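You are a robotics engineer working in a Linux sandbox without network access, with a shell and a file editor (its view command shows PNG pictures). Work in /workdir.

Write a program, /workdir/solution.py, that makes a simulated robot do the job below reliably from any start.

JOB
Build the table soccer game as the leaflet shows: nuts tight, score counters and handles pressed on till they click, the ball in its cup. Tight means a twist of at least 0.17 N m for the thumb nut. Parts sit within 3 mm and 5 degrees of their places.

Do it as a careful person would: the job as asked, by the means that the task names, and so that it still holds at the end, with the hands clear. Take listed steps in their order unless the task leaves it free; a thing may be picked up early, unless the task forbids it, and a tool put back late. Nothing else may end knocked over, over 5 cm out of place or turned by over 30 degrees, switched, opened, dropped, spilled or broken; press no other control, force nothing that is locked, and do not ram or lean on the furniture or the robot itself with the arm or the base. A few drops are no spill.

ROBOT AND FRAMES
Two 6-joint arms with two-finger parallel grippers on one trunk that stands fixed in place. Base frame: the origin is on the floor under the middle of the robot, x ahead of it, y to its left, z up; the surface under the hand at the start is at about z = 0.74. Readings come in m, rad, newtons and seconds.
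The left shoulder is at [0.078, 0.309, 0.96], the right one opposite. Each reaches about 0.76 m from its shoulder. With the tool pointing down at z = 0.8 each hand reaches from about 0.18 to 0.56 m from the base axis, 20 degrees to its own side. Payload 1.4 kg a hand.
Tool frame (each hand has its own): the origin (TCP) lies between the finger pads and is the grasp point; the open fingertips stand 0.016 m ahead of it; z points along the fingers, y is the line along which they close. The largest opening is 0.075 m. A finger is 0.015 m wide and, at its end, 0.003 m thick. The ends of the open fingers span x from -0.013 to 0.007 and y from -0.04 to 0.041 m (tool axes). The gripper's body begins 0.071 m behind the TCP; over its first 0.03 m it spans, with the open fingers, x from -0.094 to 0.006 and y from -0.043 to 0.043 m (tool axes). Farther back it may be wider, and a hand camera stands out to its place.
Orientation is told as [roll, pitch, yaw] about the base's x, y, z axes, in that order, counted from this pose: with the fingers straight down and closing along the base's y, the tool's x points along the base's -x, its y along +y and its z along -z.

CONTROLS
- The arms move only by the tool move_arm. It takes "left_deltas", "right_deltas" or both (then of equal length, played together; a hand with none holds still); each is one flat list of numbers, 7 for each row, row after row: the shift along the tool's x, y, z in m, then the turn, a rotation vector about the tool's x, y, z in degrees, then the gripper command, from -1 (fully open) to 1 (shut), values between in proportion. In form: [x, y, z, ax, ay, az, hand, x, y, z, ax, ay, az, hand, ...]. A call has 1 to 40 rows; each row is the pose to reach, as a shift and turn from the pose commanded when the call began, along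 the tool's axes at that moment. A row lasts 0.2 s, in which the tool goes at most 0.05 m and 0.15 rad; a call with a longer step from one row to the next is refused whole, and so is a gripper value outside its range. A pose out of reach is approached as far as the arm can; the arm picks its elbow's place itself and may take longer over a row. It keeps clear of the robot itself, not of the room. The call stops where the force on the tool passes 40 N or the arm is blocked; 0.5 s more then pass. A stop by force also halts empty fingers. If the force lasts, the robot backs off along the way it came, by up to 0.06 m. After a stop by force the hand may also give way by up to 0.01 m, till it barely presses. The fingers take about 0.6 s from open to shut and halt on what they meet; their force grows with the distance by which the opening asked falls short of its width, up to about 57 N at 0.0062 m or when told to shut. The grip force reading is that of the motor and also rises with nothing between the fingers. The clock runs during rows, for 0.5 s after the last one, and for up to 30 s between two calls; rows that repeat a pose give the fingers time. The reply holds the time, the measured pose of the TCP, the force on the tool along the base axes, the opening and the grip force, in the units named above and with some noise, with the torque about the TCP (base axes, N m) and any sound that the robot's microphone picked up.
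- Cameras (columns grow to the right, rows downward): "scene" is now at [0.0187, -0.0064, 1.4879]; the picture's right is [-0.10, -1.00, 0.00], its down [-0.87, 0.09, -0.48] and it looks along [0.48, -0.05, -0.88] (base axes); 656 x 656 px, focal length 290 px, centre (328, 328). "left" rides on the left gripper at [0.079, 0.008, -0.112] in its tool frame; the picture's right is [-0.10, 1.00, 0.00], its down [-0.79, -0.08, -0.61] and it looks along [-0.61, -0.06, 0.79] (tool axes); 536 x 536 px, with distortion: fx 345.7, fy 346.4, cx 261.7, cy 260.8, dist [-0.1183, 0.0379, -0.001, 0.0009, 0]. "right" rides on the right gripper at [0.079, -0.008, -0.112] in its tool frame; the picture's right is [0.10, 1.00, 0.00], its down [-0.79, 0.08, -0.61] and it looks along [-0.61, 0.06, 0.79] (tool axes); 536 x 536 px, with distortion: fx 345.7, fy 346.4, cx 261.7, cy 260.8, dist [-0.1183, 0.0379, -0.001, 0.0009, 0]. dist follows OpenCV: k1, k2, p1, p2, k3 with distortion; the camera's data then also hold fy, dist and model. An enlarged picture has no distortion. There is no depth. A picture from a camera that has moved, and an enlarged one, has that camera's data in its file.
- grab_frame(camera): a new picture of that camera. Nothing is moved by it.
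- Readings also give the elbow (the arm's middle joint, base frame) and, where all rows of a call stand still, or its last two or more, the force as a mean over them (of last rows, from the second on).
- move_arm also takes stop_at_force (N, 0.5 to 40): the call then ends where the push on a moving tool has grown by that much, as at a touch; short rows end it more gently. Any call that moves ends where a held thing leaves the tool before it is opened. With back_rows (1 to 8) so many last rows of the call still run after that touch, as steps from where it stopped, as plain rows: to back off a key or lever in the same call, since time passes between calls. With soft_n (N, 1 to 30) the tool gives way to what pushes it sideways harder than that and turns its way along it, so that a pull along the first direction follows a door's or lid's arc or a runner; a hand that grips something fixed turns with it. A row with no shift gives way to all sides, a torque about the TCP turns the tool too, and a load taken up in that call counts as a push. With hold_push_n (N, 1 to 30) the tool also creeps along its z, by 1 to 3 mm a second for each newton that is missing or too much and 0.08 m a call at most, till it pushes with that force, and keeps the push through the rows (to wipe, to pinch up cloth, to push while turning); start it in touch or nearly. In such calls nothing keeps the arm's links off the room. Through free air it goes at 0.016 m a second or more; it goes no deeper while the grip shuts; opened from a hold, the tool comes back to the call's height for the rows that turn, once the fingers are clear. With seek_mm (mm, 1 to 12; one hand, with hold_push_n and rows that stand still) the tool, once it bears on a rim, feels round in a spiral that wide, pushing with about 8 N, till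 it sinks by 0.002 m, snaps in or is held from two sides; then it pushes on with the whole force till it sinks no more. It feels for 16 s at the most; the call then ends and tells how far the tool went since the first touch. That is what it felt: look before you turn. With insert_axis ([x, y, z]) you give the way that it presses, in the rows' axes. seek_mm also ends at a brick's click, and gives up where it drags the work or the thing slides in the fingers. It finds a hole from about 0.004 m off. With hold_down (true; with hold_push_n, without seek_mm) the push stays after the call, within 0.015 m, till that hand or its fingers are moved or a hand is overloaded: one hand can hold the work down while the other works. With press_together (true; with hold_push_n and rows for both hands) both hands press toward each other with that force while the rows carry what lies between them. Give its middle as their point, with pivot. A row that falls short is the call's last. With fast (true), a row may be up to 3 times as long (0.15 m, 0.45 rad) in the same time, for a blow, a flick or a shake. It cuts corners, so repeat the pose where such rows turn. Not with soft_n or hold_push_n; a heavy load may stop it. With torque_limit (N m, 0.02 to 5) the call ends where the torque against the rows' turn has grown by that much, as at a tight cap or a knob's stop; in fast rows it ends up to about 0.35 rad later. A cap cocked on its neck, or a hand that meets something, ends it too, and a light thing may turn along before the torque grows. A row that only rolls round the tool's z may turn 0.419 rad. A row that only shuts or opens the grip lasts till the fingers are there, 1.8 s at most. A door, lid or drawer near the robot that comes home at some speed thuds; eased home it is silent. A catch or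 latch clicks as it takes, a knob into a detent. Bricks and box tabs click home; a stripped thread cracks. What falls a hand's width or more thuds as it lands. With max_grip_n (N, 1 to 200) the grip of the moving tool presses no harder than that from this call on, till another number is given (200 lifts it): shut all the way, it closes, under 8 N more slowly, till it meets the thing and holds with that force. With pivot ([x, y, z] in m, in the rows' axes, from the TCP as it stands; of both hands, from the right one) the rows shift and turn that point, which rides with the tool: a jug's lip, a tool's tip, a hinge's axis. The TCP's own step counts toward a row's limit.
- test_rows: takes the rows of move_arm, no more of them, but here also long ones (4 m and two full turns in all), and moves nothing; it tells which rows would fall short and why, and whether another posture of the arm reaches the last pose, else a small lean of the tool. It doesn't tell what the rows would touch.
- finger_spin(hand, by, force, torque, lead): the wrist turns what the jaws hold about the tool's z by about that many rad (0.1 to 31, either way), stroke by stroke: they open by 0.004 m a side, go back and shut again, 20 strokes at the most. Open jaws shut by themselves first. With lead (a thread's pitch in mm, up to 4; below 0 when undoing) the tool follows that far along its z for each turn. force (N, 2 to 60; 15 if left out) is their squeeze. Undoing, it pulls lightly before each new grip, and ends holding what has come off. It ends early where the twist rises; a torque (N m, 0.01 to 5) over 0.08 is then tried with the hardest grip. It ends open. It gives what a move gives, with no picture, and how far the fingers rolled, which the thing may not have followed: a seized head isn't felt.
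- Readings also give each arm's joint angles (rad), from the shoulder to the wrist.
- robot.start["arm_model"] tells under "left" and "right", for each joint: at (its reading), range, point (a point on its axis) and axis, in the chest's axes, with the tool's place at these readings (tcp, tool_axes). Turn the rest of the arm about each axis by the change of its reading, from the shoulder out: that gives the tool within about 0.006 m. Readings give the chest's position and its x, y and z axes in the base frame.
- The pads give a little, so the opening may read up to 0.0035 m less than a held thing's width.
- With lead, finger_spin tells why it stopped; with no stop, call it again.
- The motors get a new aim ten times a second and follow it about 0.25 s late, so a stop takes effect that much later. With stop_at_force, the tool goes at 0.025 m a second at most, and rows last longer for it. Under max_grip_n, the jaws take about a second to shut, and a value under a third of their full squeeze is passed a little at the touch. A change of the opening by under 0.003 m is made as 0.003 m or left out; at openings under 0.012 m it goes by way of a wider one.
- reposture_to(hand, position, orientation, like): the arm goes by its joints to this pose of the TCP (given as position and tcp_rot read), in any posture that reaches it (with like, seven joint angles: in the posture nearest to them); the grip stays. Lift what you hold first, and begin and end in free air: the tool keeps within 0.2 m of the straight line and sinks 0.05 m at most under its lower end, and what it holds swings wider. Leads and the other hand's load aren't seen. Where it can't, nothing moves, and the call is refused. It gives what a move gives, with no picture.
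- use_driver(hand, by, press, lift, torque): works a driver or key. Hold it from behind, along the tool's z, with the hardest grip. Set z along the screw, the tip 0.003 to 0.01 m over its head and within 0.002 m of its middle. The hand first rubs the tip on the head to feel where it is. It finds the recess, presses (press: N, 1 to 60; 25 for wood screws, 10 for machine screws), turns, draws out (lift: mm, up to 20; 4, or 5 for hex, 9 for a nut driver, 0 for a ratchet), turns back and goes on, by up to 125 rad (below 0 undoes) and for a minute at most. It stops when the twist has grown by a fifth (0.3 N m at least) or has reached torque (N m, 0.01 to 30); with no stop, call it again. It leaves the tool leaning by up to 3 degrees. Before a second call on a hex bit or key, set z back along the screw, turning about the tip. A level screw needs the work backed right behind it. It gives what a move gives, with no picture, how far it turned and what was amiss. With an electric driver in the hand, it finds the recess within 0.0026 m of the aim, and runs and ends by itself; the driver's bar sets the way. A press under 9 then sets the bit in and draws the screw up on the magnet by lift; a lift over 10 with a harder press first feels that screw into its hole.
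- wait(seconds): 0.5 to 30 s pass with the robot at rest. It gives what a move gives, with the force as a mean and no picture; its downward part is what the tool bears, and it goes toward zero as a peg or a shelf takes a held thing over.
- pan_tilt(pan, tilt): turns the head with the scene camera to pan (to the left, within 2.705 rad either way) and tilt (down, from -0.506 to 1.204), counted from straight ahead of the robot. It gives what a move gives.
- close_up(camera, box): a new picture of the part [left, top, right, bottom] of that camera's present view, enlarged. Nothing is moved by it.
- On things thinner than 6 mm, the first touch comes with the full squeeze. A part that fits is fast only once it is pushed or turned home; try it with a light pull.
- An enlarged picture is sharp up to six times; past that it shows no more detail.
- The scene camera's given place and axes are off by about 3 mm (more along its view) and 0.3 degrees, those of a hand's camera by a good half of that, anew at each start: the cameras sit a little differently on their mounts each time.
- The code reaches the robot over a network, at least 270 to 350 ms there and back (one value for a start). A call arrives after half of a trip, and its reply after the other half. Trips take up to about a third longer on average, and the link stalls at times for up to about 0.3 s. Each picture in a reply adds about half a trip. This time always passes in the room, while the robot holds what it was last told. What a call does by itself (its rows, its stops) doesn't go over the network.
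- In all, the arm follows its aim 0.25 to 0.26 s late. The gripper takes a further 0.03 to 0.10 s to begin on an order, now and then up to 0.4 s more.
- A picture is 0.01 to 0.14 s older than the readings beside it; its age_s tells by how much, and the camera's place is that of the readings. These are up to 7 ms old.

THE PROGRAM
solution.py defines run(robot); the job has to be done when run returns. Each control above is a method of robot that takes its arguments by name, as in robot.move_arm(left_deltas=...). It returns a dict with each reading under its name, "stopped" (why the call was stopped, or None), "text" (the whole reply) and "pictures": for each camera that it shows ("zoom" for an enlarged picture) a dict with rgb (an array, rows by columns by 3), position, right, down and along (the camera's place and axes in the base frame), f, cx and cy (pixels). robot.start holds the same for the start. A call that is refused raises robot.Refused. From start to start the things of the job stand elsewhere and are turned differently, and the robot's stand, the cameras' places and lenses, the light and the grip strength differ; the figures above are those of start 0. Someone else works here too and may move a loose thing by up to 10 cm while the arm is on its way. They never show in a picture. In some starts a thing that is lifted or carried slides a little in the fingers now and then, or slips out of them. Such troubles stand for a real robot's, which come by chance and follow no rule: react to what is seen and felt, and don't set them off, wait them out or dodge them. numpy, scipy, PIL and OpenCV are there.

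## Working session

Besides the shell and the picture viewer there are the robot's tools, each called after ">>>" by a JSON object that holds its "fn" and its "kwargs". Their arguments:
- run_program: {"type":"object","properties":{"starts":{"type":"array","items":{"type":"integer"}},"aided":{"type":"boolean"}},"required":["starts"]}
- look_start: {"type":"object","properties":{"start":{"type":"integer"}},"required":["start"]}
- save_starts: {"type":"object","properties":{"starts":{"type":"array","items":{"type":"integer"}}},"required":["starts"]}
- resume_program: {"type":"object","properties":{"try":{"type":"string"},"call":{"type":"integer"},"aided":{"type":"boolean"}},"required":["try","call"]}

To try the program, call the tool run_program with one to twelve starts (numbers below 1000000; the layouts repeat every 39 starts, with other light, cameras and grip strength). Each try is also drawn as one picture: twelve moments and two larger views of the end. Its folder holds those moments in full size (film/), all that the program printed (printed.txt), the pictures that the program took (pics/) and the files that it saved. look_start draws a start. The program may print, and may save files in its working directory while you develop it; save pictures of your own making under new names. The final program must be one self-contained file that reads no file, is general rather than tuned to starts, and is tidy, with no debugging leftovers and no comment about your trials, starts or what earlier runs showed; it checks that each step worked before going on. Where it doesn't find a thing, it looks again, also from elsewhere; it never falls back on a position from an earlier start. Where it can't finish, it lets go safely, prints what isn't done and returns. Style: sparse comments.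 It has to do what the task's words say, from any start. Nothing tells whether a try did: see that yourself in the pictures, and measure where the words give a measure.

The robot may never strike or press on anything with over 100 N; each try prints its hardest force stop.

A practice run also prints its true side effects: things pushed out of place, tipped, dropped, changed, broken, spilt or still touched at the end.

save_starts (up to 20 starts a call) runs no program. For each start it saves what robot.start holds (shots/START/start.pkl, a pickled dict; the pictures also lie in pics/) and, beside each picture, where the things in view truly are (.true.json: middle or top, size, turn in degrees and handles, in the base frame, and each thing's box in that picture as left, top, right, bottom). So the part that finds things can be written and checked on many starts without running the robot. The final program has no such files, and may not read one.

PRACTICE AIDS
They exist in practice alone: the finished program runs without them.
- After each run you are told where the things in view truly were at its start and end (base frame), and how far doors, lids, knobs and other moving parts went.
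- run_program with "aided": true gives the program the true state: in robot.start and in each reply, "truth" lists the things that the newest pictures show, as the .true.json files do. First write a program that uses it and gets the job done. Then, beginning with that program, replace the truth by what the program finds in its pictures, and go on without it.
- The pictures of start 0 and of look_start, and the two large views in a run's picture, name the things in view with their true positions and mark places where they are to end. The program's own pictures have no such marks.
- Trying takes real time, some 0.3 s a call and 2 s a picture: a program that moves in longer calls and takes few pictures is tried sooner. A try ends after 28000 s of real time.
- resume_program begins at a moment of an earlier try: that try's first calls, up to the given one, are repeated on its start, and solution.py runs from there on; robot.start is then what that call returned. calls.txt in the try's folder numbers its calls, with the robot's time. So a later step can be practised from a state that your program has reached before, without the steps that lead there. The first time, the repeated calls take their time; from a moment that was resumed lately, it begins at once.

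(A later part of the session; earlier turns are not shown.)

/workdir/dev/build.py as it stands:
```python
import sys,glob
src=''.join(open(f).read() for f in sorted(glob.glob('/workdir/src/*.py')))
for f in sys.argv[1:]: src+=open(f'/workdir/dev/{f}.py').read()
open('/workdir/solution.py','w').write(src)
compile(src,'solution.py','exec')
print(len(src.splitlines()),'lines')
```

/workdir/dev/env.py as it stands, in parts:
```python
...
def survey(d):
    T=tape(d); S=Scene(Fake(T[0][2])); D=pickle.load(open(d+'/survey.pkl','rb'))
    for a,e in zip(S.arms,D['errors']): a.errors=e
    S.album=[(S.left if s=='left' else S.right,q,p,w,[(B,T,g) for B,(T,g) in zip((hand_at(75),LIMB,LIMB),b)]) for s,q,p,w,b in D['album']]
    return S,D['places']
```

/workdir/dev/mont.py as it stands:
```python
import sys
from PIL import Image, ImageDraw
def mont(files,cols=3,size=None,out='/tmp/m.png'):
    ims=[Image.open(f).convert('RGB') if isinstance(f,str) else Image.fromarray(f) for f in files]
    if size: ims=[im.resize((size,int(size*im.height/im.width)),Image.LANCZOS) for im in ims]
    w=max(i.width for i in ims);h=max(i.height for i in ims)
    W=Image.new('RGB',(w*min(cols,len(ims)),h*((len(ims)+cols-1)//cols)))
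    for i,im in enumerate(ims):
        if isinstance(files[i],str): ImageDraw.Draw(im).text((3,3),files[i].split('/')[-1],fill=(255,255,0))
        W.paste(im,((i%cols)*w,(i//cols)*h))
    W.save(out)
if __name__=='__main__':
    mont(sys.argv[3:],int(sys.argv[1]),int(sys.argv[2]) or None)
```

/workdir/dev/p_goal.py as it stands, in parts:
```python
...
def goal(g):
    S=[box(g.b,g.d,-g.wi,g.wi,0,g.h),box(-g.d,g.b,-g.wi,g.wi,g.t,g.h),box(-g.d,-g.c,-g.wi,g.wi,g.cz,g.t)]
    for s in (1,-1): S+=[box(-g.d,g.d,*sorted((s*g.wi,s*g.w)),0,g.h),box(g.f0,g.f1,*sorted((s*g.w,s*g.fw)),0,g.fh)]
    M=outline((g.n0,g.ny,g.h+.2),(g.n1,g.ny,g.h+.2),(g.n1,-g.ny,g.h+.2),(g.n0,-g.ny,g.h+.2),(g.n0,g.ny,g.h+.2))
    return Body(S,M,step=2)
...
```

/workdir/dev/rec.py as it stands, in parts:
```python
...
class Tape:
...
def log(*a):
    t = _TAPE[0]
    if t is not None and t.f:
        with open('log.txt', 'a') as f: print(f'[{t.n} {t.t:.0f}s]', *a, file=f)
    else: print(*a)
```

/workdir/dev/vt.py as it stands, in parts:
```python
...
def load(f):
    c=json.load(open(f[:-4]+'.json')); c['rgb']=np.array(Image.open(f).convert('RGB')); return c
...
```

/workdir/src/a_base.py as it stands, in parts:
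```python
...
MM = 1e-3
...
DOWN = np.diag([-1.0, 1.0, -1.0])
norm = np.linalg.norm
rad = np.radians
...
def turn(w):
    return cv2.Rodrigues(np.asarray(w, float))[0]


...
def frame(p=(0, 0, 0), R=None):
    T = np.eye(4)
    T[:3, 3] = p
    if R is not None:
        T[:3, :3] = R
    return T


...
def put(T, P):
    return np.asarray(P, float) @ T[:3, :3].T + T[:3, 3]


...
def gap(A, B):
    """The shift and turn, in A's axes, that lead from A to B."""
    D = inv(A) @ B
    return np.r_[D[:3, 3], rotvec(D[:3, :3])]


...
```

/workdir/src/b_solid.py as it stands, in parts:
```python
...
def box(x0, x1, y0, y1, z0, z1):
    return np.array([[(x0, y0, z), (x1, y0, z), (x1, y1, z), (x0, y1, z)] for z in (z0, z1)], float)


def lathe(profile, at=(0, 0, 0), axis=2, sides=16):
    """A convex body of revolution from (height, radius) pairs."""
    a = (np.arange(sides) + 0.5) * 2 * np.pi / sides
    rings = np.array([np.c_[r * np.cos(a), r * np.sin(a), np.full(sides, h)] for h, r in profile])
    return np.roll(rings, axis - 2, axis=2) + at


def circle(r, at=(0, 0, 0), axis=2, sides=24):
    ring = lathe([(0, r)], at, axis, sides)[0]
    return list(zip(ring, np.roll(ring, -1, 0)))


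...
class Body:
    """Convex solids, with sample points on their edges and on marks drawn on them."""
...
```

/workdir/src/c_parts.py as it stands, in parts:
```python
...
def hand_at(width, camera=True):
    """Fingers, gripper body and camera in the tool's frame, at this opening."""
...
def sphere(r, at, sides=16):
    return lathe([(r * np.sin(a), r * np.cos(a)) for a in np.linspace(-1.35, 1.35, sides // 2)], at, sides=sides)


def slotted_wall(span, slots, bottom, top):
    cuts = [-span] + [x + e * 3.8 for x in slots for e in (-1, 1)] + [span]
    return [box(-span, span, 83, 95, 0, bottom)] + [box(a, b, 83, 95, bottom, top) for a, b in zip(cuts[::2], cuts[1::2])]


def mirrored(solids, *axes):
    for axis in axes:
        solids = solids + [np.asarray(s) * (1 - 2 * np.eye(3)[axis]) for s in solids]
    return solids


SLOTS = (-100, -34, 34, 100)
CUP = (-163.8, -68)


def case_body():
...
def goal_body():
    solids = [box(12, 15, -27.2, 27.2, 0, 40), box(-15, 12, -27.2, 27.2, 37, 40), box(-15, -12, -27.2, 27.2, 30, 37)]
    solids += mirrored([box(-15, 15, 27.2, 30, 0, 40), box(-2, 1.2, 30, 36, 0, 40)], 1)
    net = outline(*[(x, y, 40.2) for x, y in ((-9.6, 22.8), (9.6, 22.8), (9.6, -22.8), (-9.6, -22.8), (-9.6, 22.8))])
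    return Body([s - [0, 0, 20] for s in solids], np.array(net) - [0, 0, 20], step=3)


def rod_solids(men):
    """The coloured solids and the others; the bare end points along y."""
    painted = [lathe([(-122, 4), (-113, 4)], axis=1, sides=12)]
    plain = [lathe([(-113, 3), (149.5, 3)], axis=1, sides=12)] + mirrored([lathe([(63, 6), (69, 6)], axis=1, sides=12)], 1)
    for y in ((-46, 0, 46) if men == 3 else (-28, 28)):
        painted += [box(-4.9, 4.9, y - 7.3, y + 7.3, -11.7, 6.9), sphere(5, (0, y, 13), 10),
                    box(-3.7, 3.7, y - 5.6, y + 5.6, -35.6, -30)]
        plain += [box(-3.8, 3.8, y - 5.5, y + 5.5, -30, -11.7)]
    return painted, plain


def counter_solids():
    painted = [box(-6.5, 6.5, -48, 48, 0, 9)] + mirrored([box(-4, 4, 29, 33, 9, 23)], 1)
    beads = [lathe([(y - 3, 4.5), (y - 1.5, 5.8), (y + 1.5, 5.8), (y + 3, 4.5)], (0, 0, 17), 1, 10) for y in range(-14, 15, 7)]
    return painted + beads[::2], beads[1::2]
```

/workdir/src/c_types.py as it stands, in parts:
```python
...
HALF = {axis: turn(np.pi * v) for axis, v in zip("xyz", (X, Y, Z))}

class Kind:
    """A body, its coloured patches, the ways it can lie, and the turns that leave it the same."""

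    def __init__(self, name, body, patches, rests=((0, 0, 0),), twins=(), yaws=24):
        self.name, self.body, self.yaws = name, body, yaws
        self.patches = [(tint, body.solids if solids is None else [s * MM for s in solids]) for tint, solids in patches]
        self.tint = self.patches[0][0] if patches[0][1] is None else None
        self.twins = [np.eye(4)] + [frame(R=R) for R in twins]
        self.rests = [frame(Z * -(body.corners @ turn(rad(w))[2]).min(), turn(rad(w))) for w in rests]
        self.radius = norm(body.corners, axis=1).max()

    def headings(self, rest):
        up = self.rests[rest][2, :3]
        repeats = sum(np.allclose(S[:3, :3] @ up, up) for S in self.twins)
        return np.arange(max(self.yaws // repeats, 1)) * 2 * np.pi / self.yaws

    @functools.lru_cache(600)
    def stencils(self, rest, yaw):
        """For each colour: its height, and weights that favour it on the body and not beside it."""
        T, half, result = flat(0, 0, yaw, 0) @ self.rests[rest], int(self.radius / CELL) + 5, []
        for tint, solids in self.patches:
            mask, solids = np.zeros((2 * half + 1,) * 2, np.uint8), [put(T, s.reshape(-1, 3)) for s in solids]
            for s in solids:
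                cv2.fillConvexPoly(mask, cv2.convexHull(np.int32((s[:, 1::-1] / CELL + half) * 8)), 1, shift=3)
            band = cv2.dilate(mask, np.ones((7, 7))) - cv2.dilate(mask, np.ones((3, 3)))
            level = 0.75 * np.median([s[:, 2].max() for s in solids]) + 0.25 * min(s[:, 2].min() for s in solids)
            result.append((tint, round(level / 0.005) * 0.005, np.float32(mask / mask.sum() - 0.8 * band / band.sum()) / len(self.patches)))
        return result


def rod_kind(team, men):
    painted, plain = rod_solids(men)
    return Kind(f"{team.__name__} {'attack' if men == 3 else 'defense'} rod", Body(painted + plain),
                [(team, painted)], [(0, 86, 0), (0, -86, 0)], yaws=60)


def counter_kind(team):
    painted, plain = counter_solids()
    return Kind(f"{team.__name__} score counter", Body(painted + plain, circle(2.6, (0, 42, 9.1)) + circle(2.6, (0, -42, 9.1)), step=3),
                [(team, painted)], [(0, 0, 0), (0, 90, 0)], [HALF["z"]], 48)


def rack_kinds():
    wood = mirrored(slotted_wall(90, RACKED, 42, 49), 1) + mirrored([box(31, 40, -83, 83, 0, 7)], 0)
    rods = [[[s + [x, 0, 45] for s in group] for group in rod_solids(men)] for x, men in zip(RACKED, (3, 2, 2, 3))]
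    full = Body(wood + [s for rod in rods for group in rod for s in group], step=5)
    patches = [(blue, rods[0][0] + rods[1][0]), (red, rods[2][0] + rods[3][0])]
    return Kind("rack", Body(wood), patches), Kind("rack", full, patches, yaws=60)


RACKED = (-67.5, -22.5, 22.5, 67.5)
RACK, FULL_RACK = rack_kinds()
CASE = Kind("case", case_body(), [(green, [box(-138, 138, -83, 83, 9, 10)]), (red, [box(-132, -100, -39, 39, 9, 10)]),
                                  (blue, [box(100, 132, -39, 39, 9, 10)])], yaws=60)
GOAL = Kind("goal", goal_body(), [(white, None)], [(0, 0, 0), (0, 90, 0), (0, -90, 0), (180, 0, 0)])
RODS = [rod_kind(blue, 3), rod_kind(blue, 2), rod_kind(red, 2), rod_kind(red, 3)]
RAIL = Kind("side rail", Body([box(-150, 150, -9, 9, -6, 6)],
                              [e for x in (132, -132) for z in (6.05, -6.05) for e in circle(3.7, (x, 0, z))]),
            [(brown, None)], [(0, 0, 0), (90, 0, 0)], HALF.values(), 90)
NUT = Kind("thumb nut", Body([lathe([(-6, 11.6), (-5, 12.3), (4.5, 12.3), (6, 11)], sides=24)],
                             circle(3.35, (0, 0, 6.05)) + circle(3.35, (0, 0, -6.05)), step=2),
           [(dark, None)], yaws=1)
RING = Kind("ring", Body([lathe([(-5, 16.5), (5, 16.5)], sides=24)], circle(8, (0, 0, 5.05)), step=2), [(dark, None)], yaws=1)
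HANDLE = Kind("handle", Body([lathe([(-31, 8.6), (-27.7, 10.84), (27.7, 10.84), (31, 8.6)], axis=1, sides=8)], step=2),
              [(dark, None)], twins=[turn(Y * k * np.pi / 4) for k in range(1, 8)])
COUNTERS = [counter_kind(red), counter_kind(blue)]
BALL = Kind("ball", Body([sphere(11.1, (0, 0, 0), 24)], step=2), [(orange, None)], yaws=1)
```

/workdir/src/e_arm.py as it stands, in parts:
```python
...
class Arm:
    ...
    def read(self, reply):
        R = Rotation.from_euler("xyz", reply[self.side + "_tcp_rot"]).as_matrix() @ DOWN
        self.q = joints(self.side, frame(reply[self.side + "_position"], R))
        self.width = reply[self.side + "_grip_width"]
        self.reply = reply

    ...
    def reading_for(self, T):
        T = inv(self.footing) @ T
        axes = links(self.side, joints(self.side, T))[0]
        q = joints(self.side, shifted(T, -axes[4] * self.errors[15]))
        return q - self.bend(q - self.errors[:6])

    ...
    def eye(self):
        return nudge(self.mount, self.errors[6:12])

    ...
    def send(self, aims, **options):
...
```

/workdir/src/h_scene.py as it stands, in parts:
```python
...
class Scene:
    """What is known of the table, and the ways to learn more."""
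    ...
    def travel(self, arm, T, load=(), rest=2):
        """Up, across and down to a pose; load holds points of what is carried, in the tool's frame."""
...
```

>>> {"fn": "run_program", "kwargs": {"starts": [5]}}

```text
start 5: the program ran to its end; ended at 149 s after 82 calls; force stops 0; side effects: none; picture: runs/014_start5/film.png
truly, at the start (base frame, m): soccer game case middle [0.462, -0.141, 0.781], turned -92.0 degrees; red defense rod middle [0.402, 0.457, 0.776], turned -82.0 degrees; blue attack rod middle [0.39, 0.368, 0.776], turned -92.0 degrees; red attack rod middle [0.407, 0.502, 0.776], turned -92.0 degrees; blue defense rod middle [0.396, 0.412, 0.776], turned -82.0 degrees; goal middle [0.309, -0.321, 0.76], turned -96.0 degrees; side rail middle [0.628, 0.219, 0.746], turned -93.0 degrees; goal middle [0.366, -0.296, 0.76], turned -92.0 degrees; side rail middle [0.432, -0.43, 0.746], turned 101.0 degrees; small ball middle [0.505, -0.326, 0.751], turned -94.0 degrees; rod handle middle [0.258, 0.059, 0.75], turned 160.0 degrees; thumb nut middle [0.329, 0.24, 0.746], turned -158.0 degrees; rod handle middle [0.347, 0.062, 0.75], turned 23.0 degrees; thumb nut middle [0.662, 0.082, 0.746], turned -108.0 degrees; rod handle middle [0.417, 0.128, 0.75], turned 174.0 degrees; thumb nut middle [0.409, 0.204, 0.746], turned 10.0 degrees
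truly, at the end (base frame, m): soccer game case middle [0.462, -0.141, 0.781], turned -92.0 degrees; red defense rod middle [0.402, 0.457, 0.776], turned -82.0 degrees; blue attack rod middle [0.39, 0.368, 0.776], turned -92.0 degrees; red attack rod middle [0.407, 0.502, 0.776], turned -92.0 degrees; blue defense rod middle [0.396, 0.412, 0.776], turned -82.0 degrees; goal middle [0.309, -0.321, 0.76], turned -96.0 degrees; side rail middle [0.628, 0.219, 0.746], turned -93.0 degrees; goal middle [0.366, -0.296, 0.76], turned -92.0 degrees; side rail middle [0.432, -0.43, 0.746], turned 101.0 degrees; small ball middle [0.505, -0.326, 0.751], turned -94.0 degrees; thumb nut middle [0.329, 0.24, 0.746], turned -158.0 degrees; rod handle middle [0.347, 0.062, 0.75], turned 23.0 degrees; thumb nut middle [0.662, 0.082, 0.746], turned -108.0 degrees; rod handle middle [0.417, 0.128, 0.75], turned 174.0 degrees; thumb nut middle [0.409, 0.204, 0.746], turned 10.0 degrees; rod handle middle [0.484, 0.112, 0.75], turned 10.0 degrees
```

```bash
cd /workdir/runs/014_start5 && cat log.txt && python3 -c "
import pickle,numpy as np
np.set_printoptions(precision=2,suppress=True,linewidth=200)
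R=pickle.load(open('rec.pkl','rb'))
for k,i,e,a,q in R:
    if k in (1,2,3,4): print(k,i,np.degrees(e),np.degrees(a))
"
```

```text
[10 17s] [ 1.47  1.78  4.46  1.4   1.    0.69 -0.14 -0.78  0.39  0.83  0.84 -0.71]
[19 34s] [ 0.31  2.15  2.22  2.66  1.31  2.15  2.36 -0.97  0.42  0.43  0.51 -1.17]
[28 49s] [ 1.52  0.97  1.26  0.68  1.05  0.59 -0.27  0.26  0.63  1.49  0.26  0.5 ]
[37 65s] [ 1.27  1.77  2.28  0.8   1.95  1.02  0.36 -0.61  1.84 -1.33  0.82 -0.46]
[46 81s] [1.03 2.31 1.14 0.8  0.48 0.21 0.7  1.11 0.09 0.52 0.43 1.14]
[55 97s] [ 0.92  1.38  1.16  1.9   0.98  1.4  -1.04 -0.24  0.36  0.88 -0.66 -1.08]
[64 115s] [ 0.69  1.54  2.43  0.84  0.75  0.84  0.46 -1.17 -0.36  0.84  0.27 -0.48]
[73 133s] [ 0.77  0.96  1.17  0.39  0.34  0.56  0.25  0.08  0.3  -0.74  0.41  0.48]
[82 149s] [ 1.66  1.83  1.95  1.49  0.99  0.99  0.3  -0.4  -0.58  0.36  1.62 -0.51]
1 0 [-0.02 -0.14  0.27 -0.26  0.03  0.12] [ 0.22  0.44  0.8  -0.65 -0.27  0.5 ]
1 1 [-0.11 -0.05 -0.4   0.24  0.21 -0.19] [ 0.13 -0.77  0.4  -0.42 -0.09  0.3 ]
1 2 [ 0.18 -0.04 -0.09 -0.19  0.13 -0.07] [-0.05 -0.82 -0.57 -0.09  0.41 -0.31]
1 3 [-0.07  0.01  0.27  0.29 -0.01 -0.  ] [ 0.12 -0.81 -0.3  -0.02  0.4  -0.32]
1 4 [ 0.15  0.14 -0.12 -0.04 -0.03 -0.05] [-0.08 -0.68  0.41  0.07  0.39 -0.36]
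1 5 [-0.06  0.09  0.22  0.11 -0.06  0.04] [ 0.13  0.5  -0.26 -0.21  0.36 -0.31]
2 0 [ 0.02 -0.21  0.44 -0.17 -0.24 -0.1 ] [ 0.22  0.58  0.65 -0.63  0.12  0.2 ]
2 1 [-0.05 -0.03 -0.17  0.25  0.02 -0.04] [ 0.15 -0.75  0.48 -0.38 -0.22 -0.28]
2 2 [ 0.13 -0.06  0.13 -0.16  0.14  0.18] [-0.09 -0.78 -0.35 -0.05 -0.1  -0.09]
2 3 [-0.03 -0.06  0.13  0.02  0.05  0.06] [ 0.15 -0.84  0.47 -0.35  0.33  0.3 ]
2 4 [ 0.12 -0.   -0.14  0.15 -0.01 -0.09] [-0.1  -0.84  0.33 -0.23  0.32  0.21]
2 5 [-0.01  0.02 -0.06 -0.06 -0.07 -0.08] [ 0.17 -0.82 -0.54  0.05  0.26 -0.32]
3 0 [0.14 0.06 0.02 0.14 0.1  0.01] [-0.11  0.75  0.28 -0.23 -0.18 -0.28]
3 1 [-0.16 -0.28  0.06 -0.02 -0.2   0.03] [ 0.02  0.47  0.32  0.09  0.09 -0.26]
3 2 [ 0.13 -0.16 -0.16 -0.16  0.04  0.02] [-0.09 -0.88  0.16 -0.05 -0.15  0.26]
3 3 [-0.06 -0.09  0.09  0.08 -0.06 -0.07] [ 0.12 -0.97 -0.39 -0.21  0.23  0.17]
3 4 [ 0.18  0.47 -0.14  0.22 -0.05 -0.02] [-0.05 -0.5   0.07  0.32 -0.25 -0.26]
3 5 [-0.12  0.18 -0.18 -0.    0.04 -0.01] [ 0.06  0.75 -0.66  0.32 -0.2  -0.25]
4 0 [ 0.02  0.44 -0.18 -0.02 -0.13  0.07] [ 0.1   0.92  0.23 -0.37  0.21  0.37]
4 1 [-0.09 -0.68  0.01 -0.06  0.1  -0.04] [-0.    0.24 -0.47 -0.41 -0.1   0.33]
4 2 [ 0.11  0.07  0.08  0.11 -0.07 -0.07] [-0.12 -0.65 -0.4  -0.3   0.21 -0.31]
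4 3 [-0.05 -0.08  0.03 -0.19  0.05  0.14] [ 0.14  0.48  0.35  0.06 -0.15 -0.18]
4 4 [ 0.01  0.17 -0.1   0.    0.03  0.08] [-0.21 -0.55  0.22 -0.27  0.31  0.35]
4 5 [ 0.07  0.13 -0.12  0.16 -0.02  0.02] [-0.15  0.69 -0.6  -0.12  0.26  0.36]
```

```bash
cd /workdir && cat > dev/x4.py <<'E'
def run(robot):
    robot = Tape(robot)
    S = Scene(robot); L, R = S.arms
    rng = np.random.default_rng(0); rec = []
    S.travel(R, frame((.4, -.2, .87), turn(Z * .5) @ DOWN))
    a0 = R.aim.copy(); scale = rad([.04, .1, .08, .05, .05, .05])
    for k in [*range(0, 18), *range(18, -18, -1)]:
        R.send([a0 + scale * k]); rec.append((R.aim - a0, R.q - a0))
    pickle.dump(rec, open('rec.pkl', 'wb'))
    f = rad([.28, .75, .58, .35, .3, .35])
    for k in range(6):
        T = frame((rng.uniform(.25, .48), rng.uniform(-.3, -.1), .87), turn(Z * rng.uniform(-1, 1.5)) @ DOWN)
        S.travel(R, T); goal = R.reading_for(T); mid = goal.copy()
        for hold in (1, 1, 2, 2):
            n = 20 // hold
            R.send([mid + f * a * (-1) ** i for i, a in enumerate(np.linspace(1.3, .3, n)) for _ in range(hold)] + [mid])
            log(k, hold, np.degrees(mid - R.q), gap(T, R.pose)[:3] * 1000)
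            mid = goal + mid - R.q
E
python3 dev/build.py rec x4
```

```text
1171 lines
```

>>> {"fn": "run_program", "kwargs": {"starts": [5]}}

```text
start 5: the program ran to its end; ended at 208 s after 86 calls; force stops 0; side effects: none; picture: runs/015_start5/film.png
truly, at the start (base frame, m): soccer game case middle [0.462, -0.141, 0.781], turned -92.0 degrees; red defense rod middle [0.402, 0.457, 0.776], turned -82.0 degrees; blue attack rod middle [0.39, 0.368, 0.776], turned -92.0 degrees; red attack rod middle [0.407, 0.502, 0.776], turned -92.0 degrees; blue defense rod middle [0.396, 0.412, 0.776], turned -82.0 degrees; goal middle [0.309, -0.321, 0.76], turned -96.0 degrees; side rail middle [0.628, 0.219, 0.746], turned -93.0 degrees; goal middle [0.366, -0.296, 0.76], turned -92.0 degrees; side rail middle [0.432, -0.43, 0.746], turned 101.0 degrees; small ball middle [0.505, -0.326, 0.751], turned -94.0 degrees; rod handle middle [0.258, 0.059, 0.75], turned 160.0 degrees; thumb nut middle [0.329, 0.24, 0.746], turned -158.0 degrees; rod handle middle [0.347, 0.062, 0.75], turned 23.0 degrees; thumb nut middle [0.662, 0.082, 0.746], turned -108.0 degrees; rod handle middle [0.417, 0.128, 0.75], turned 174.0 degrees; thumb nut middle [0.409, 0.204, 0.746], turned 10.0 degrees
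truly, at the end (base frame, m): soccer game case middle [0.462, -0.141, 0.781], turned -92.0 degrees; red defense rod middle [0.402, 0.457, 0.776], turned -82.0 degrees; blue attack rod middle [0.39, 0.368, 0.776], turned -92.0 degrees; red attack rod middle [0.407, 0.502, 0.776], turned -92.0 degrees; blue defense rod middle [0.396, 0.412, 0.776], turned -82.0 degrees; goal middle [0.309, -0.321, 0.76], turned -96.0 degrees; side rail middle [0.628, 0.219, 0.746], turned -93.0 degrees; goal middle [0.366, -0.296, 0.76], turned -92.0 degrees; side rail middle [0.432, -0.43, 0.746], turned 101.0 degrees; small ball middle [0.505, -0.326, 0.751], turned -94.0 degrees; rod handle middle [0.258, 0.059, 0.75], turned 160.0 degrees; thumb nut middle [0.329, 0.24, 0.746], turned -158.0 degrees; rod handle middle [0.347, 0.062, 0.75], turned 23.0 degrees; thumb nut middle [0.662, 0.082, 0.746], turned -108.0 degrees; rod handle middle [0.417, 0.128, 0.75], turned 174.0 degrees; thumb nut middle [0.409, 0.204, 0.746], turned 10.0 degrees
```

```bash
cd /workdir/runs/015_start5 && cat log.txt | cut -d' ' -f3- && python3 -c "
import pickle,numpy as np
R=np.degrees(np.array(pickle.load(open('rec.pkl','rb'))))
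for j in range(6): print(j,' '.join(f'{x*100:.0f}' for x in R[:,0,j]-R[:,1,j]))
"
```

```text
0 1 [-0.04  0.17 -0.22  0.1   0.03  0.  ] [ 0.5  -0.46 -0.09]
0 1 [ 0.01 -0.   -0.19  0.18 -0.08 -0.08] [-0.15  0.19  0.81]
0 2 [ 0.04 -0.32 -0.27  0.21  0.04  0.09] [ 0.07 -0.89  2.2 ]
0 2 [-0.01 -0.17 -0.15  0.23  0.03  0.05] [-0.26  0.96 -1.28]
1 1 [-0.01  0.04 -0.35  0.22  0.04  0.06] [1.05 0.53 1.13]
1 1 [-0.    0.18 -0.32  0.2  -0.07 -0.18] [-0.38 -0.06 -0.66]
1 2 [-0.   -0.24 -0.49  0.45 -0.02 -0.01] [0.67 0.31 2.42]
1 2 [-0.04 -0.01 -0.21  0.18  0.03 -0.04] [-0.81 -0.44 -2.06]
2 1 [-0.03  0.17 -0.58  0.39  0.05 -0.03] [ 1.29 -0.07  1.28]
2 1 [-0.03 -0.05 -0.43  0.15 -0.03 -0.07] [0.54 0.19 0.59]
2 2 [-0.05 -0.11 -0.54  0.31  0.02  0.01] [0.09 0.01 0.89]
2 2 [-0.17 -0.04 -0.37  0.39 -0.15  0.14] [-1.27  1.42 -0.99]
3 1 [-0.11  0.2  -0.16  0.11  0.04 -0.01] [ 0.72  0.05 -0.74]
3 1 [ 0.01  0.1  -0.26  0.09  0.07 -0.14] [-0.73 -1.    1.14]
3 2 [-0.01 -0.04 -0.28  0.22  0.15 -0.13] [-0.2   0.18  1.15]
3 2 [ 0.05 -0.11 -0.46  0.25 -0.06 -0.08] [ 0.41 -0.73  1.14]
4 1 [-0.03 -0.3  -0.32  0.25 -0.04 -0.08] [0.65 0.88 3.24]
4 1 [-0.09 -0.19 -0.24  0.02  0.03 -0.06] [ 0.12  0.46 -1.15]
4 2 [-0.01 -0.02 -0.79  0.44  0.01 -0.02] [1.04 0.28 1.15]
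4 2 [ 0.01  0.13 -0.41  0.28  0.02 -0.03] [-1.01 -1.05 -2.43]
5 1 [ 0.04  0.18 -0.44  0.2   0.03  0.  ] [ 1.39 -0.63  0.76]
5 1 [-0.03 -0.03 -0.23  0.17 -0.06 -0.06] [-0.57  0.66  0.27]
5 2 [ 0.04 -0.05 -0.16  0.22  0.01 -0.15] [-0.69 -0.44 -0.13]
5 2 [ 0.08 -0.03 -0.28  0.04 -0.02  0.08] [ 1.38 -0.31  0.16]
0 -33 -18 -11 -10 -5 -1 -7 -0 4 -11 4 3 4 2 12 11 29 15 18 13 4 5 9 9 7 -9 -1 -4 -0 -0 -4 -19 -12 -14 -13 -18 -17 -21 -27 -30 -20 -17 -26 -30 -25 -13 -15 -18 -11 -14 -11 -18 -16 -14
1 98 69 71 75 55 59 76 59 62 49 63 57 65 71 33 44 40 48 66 51 41 32 25 9 6 -6 -25 -31 -30 -39 -55 -66 -69 -80 -80 -89 -103 -94 -83 -98 -79 -91 -85 -101 -64 -78 -78 -92 -90 -103 -82 -92 -90 -81
2 -66 -51 -34 -25 -25 -6 -11 1 19 6 7 25 34 21 36 43 48 14 12 5 2 -9 -19 -21 -34 -37 -34 15 -5 -14 -10 -13 -25 -30 -30 -42 -27 -35 -46 -46 -62 -32 -30 -31 -48 -53 -63 -62 -63 -62 -53 -61 -54 -71
3 -20 -2 13 23 -6 -5 25 -8 -5 0 19 0 6 15 -25 -15 -13 -6 13 1 -9 -18 17 -1 6 5 -16 -27 -3 -13 -24 -26 -23 -29 24 22 -2 -5 25 6 38 -4 -0 -18 26 11 9 4 7 -4 -4 -6 -21 -12
4 16 19 22 27 23 28 41 35 40 36 39 39 44 58 46 50 43 44 47 45 40 36 28 21 24 24 10 17 6 2 -3 2 -5 -10 -14 -19 -24 -10 -14 -17 -28 -33 -16 -18 -23 -32 -39 -21 -32 -37 -41 -29 -36 -40
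5 70 46 48 34 27 32 40 32 37 32 37 36 44 56 55 54 34 51 51 42 41 32 30 16 20 15 -2 3 -10 -8 -13 -18 -22 -24 -29 -27 -37 -42 -34 -40 -19 -31 -32 -36 -39 -48 -50 -56 -43 -49 -61 -52 -28 -39
```

```bash
cd /workdir && python3 - <<'E'
p='src/c_types.py'; s=open(p).read()
a=s.index('class Kind:'); b=s.index('    def headings')
s=s[:a]+'''TILTS = (-45, -35, -25, -15, -7, 0, 7, 15, 22, 28, 33)


def grasps(point, across, width, bite=4.0, cost=0.0, down=-Z, tilts=TILTS):
    """Tool poses in a body's frame that pinch it at a point, leaning away from the camera by each tilt."""
    found = []
    for y, tilt in itertools.product((across, -across), rad(tilts)):
        R = np.transpose([np.cross(y, down), y, down]) @ turn(Y * tilt)
        tip = np.array([-5 - 7 * np.clip(tilt / 0.5, -1, 1), 0, 16])
        sink = bite - (7 - abs(tip[0] + 5)) * abs(np.sin(tilt))
        found.append((frame((np.array(point) + down * sink - R @ tip) * MM, R), width * MM, cost))
    return found


def all_round(width, bite):
    return [g for a in range(0, 180, 15) for g in grasps((0, 0, 0), turn(Z * rad(a))[:, 0], width, bite)]


class Kind:
    """A body, its coloured patches, the ways it can lie and be gripped, and the turns that leave it the same."""

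    def __init__(self, name, body, patches, rests=((0, 0, 0),), twins=(), yaws=24, grips=(), squeeze=30):
        self.name, self.body, self.yaws, self.squeeze = name, body, yaws, squeeze
        self.patches = [(tint, body.solids if solids is None else [s * MM for s in solids]) for tint, solids in patches]
        self.tint = self.patches[0][0] if patches[0][1] is None else None
        self.twins = [np.eye(4)] + [frame(R=R) for R in twins]
        self.rests = [frame(Z * -(body.corners @ turn(rad(w))[2]).min(), turn(rad(w))) for w in rests]
        self.radius = norm(body.corners, axis=1).max()
        self.grasps, self.widths, self.costs = (np.array([g[i] for g in grips]) for i in range(3))

'''+s[b:]
a=s.index('def rod_kind')
s=s[:a]+'''def rod_kind(team, men):
    painted, plain = rod_solids(men)
    grips = [g for y in MEN[men] for g in grasps((0, y, -2), X, 10, 7, abs(y - 10) / 100)]
    return Kind(f"{team.__name__} {'attack' if men == 3 else 'defense'} rod", Body(painted + plain),
                [(team, painted)], [(0, 86, 0), (0, -86, 0)], yaws=60, grips=grips)


def counter_kind(team):
    painted, plain = counter_solids()
    grips = grasps((0, 0, 6), X, 13, 2) + grasps((0, 0, 17), Y, 66, 4.5, 0.3, X)
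    grips += [g for y in (-31, 0, 31) for g in grasps((0, y, 11.5), Z, 23, 4.5, abs(y) / 100, X)]
    body = Body(painted + plain, circle(2.6, (0, 42, 9.1)) + circle(2.6, (0, -42, 9.1)), step=3)
    return Kind(f"{team.__name__} score counter", body, [(team, painted)], [(0, 90, 0), (0, 0, 0)], [HALF["z"]], 48, grips, 50)


def rack_kinds():
    walls = mirrored(slotted_wall(90, RACKED, 42, 49), 1) + mirrored([box(31, 40, -83, 83, 0, 7)], 0)
    rods = [[[s + [x, 0, 45] for s in group] for group in rod_solids(men)] for x, men in zip(RACKED, (3, 2, 2, 3))]
    full = Body(walls + [s for rod in rods for group in rod for s in group], step=5)
    patches = [(blue, rods[0][0] + rods[1][0]), (red, rods[2][0] + rods[3][0])]
    return Kind("rack", Body(walls), patches), Kind("rack", full, patches, yaws=60)


RACKED = (-67.5, -22.5, 22.5, 67.5)
SPUN = [turn(Z * rad(a)) for a in range(15, 360, 15)]
RACK, FULL_RACK = rack_kinds()
CASE = Kind("case", case_body(), [(green, [box(-138, 138, -83, 83, 9, 10)]), (red, [box(-132, -100, -39, 39, 9, 10)]),
                                  (blue, [box(100, 132, -39, 39, 9, 10)])], yaws=60, squeeze=57,
            grips=[g for x in (-67, 0, 67) for y in (-89, 89) for g in grasps((x, y, 30), Y, 12, 8, abs(x) / 200)])
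GOAL = Kind("goal", goal_body(), [(white, None)], [(0, 0, 0), (0, 90, 0), (0, -90, 0), (180, 0, 0)],
            grips=grasps((0, 0, 12), X, 30, 6), squeeze=20)
RODS = [rod_kind(blue, 3), rod_kind(blue, 2), rod_kind(red, 2), rod_kind(red, 3)]
RAIL = Kind("side rail", Body([box(-150, 150, -9, 9, -6, 6)],
                              [e for x in (132, -132) for z in (6.05, -6.05) for e in circle(3.7, (x, 0, z))]),
            [(brown, None)], [(0, 0, 0), (90, 0, 0)], HALF.values(), 90, squeeze=57,
            grips=[g for x in (-105, -70, -35, 0, 35, 70, 105) for g in grasps((x, 0, 0), Y, 18, 4, (x / 100) ** 2)])
NUT = Kind("thumb nut", Body([lathe([(-6, 11.6), (-5, 12.3), (4.5, 12.3), (6, 11)], sides=24)],
                             circle(3.35, (0, 0, 6.05)) + circle(3.35, (0, 0, -6.05)), step=2),
           [(dark, None)], twins=SPUN, yaws=1, grips=all_round(24.6, 3.5))
RING = Kind("ring", Body([lathe([(-5, 16.5), (5, 16.5)], sides=24)], circle(8, (0, 0, 5.05)), step=2), [(dark, None)], yaws=1)
HANDLE = Kind("handle", Body([lathe([(-31, 8.6), (-27.7, 10.84), (27.7, 10.84), (31, 8.6)], axis=1, sides=8)], step=2),
              [(dark, None)], squeeze=57, grips=grasps((0, 0, 0), X, 20, 7) + grasps((0, 0, 0), Y, 62, 7, 0.6))
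COUNTERS = [counter_kind(red), counter_kind(blue)]
BALL = Kind("ball", Body([sphere(11.1, (0, 0, 0), 24)], step=2), [(orange, None)], twins=SPUN, yaws=1,
            grips=all_round(22, 5), squeeze=15)
LOOSE = {GOAL: 2, RAIL: 2, HANDLE: 4, NUT: 4, RING: 1, BALL: 1, COUNTERS[0]: 1, COUNTERS[1]: 1}


'''
open(p,'w').write(s)
p='src/c_parts.py'; s=open(p).read()
s=s.replace("for y in ((-46, 0, 46) if men == 3 else (-28, 28)):","for y in MEN[men]:").replace("CUP = (-163.8, -68)\n","CUP = (-163.8, -68)\nMEN = {2: (-28, 28), 3: (-46, 0, 46)}\n")
open(p,'w').write(s)
E
cd dev && cat > t.py <<'E'
from env import *
S,P=survey('/workdir/runs/013_start0')
for G,w,c in grasps((0,0,0),X,24,4)[:11]:
    low=put(G,hand_at(34).corners)[:,2].min()
    print(np.degrees(np.arccos(-G[2,2])).round(),(G[:3,3]*1000).round(1),round(low*1000,1),G[2,0].round(2))
E
OMP_NUM_THREADS=1 python3 t.py
```

```text
45.0 [0.  9.9 8.7] -4.0 -0.71
35.0 [ 0.   7.5 10.3] -4.0 -0.57
25.0 [ 0.   5.8 11.3] -4.0 -0.42
15.0 [ 0.   5.4 12. ] -4.0 -0.26
7.0 [ 0.   5.2 12.1] -4.0 -0.12
0.0 [ 0.  5. 12.] -4.0 0.0
7.0 [ 0.   4.7 13.3] -4.0 0.12
15.0 [ 0.   4.2 14.6] -4.0 0.26
22.0 [ 0.   3.6 15.3] -4.0 0.37
28.0 [ 0.   2.9 15.8] -4.0 0.47
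33.0 [ 0.   1.3 16. ] -4.0 0.54
```

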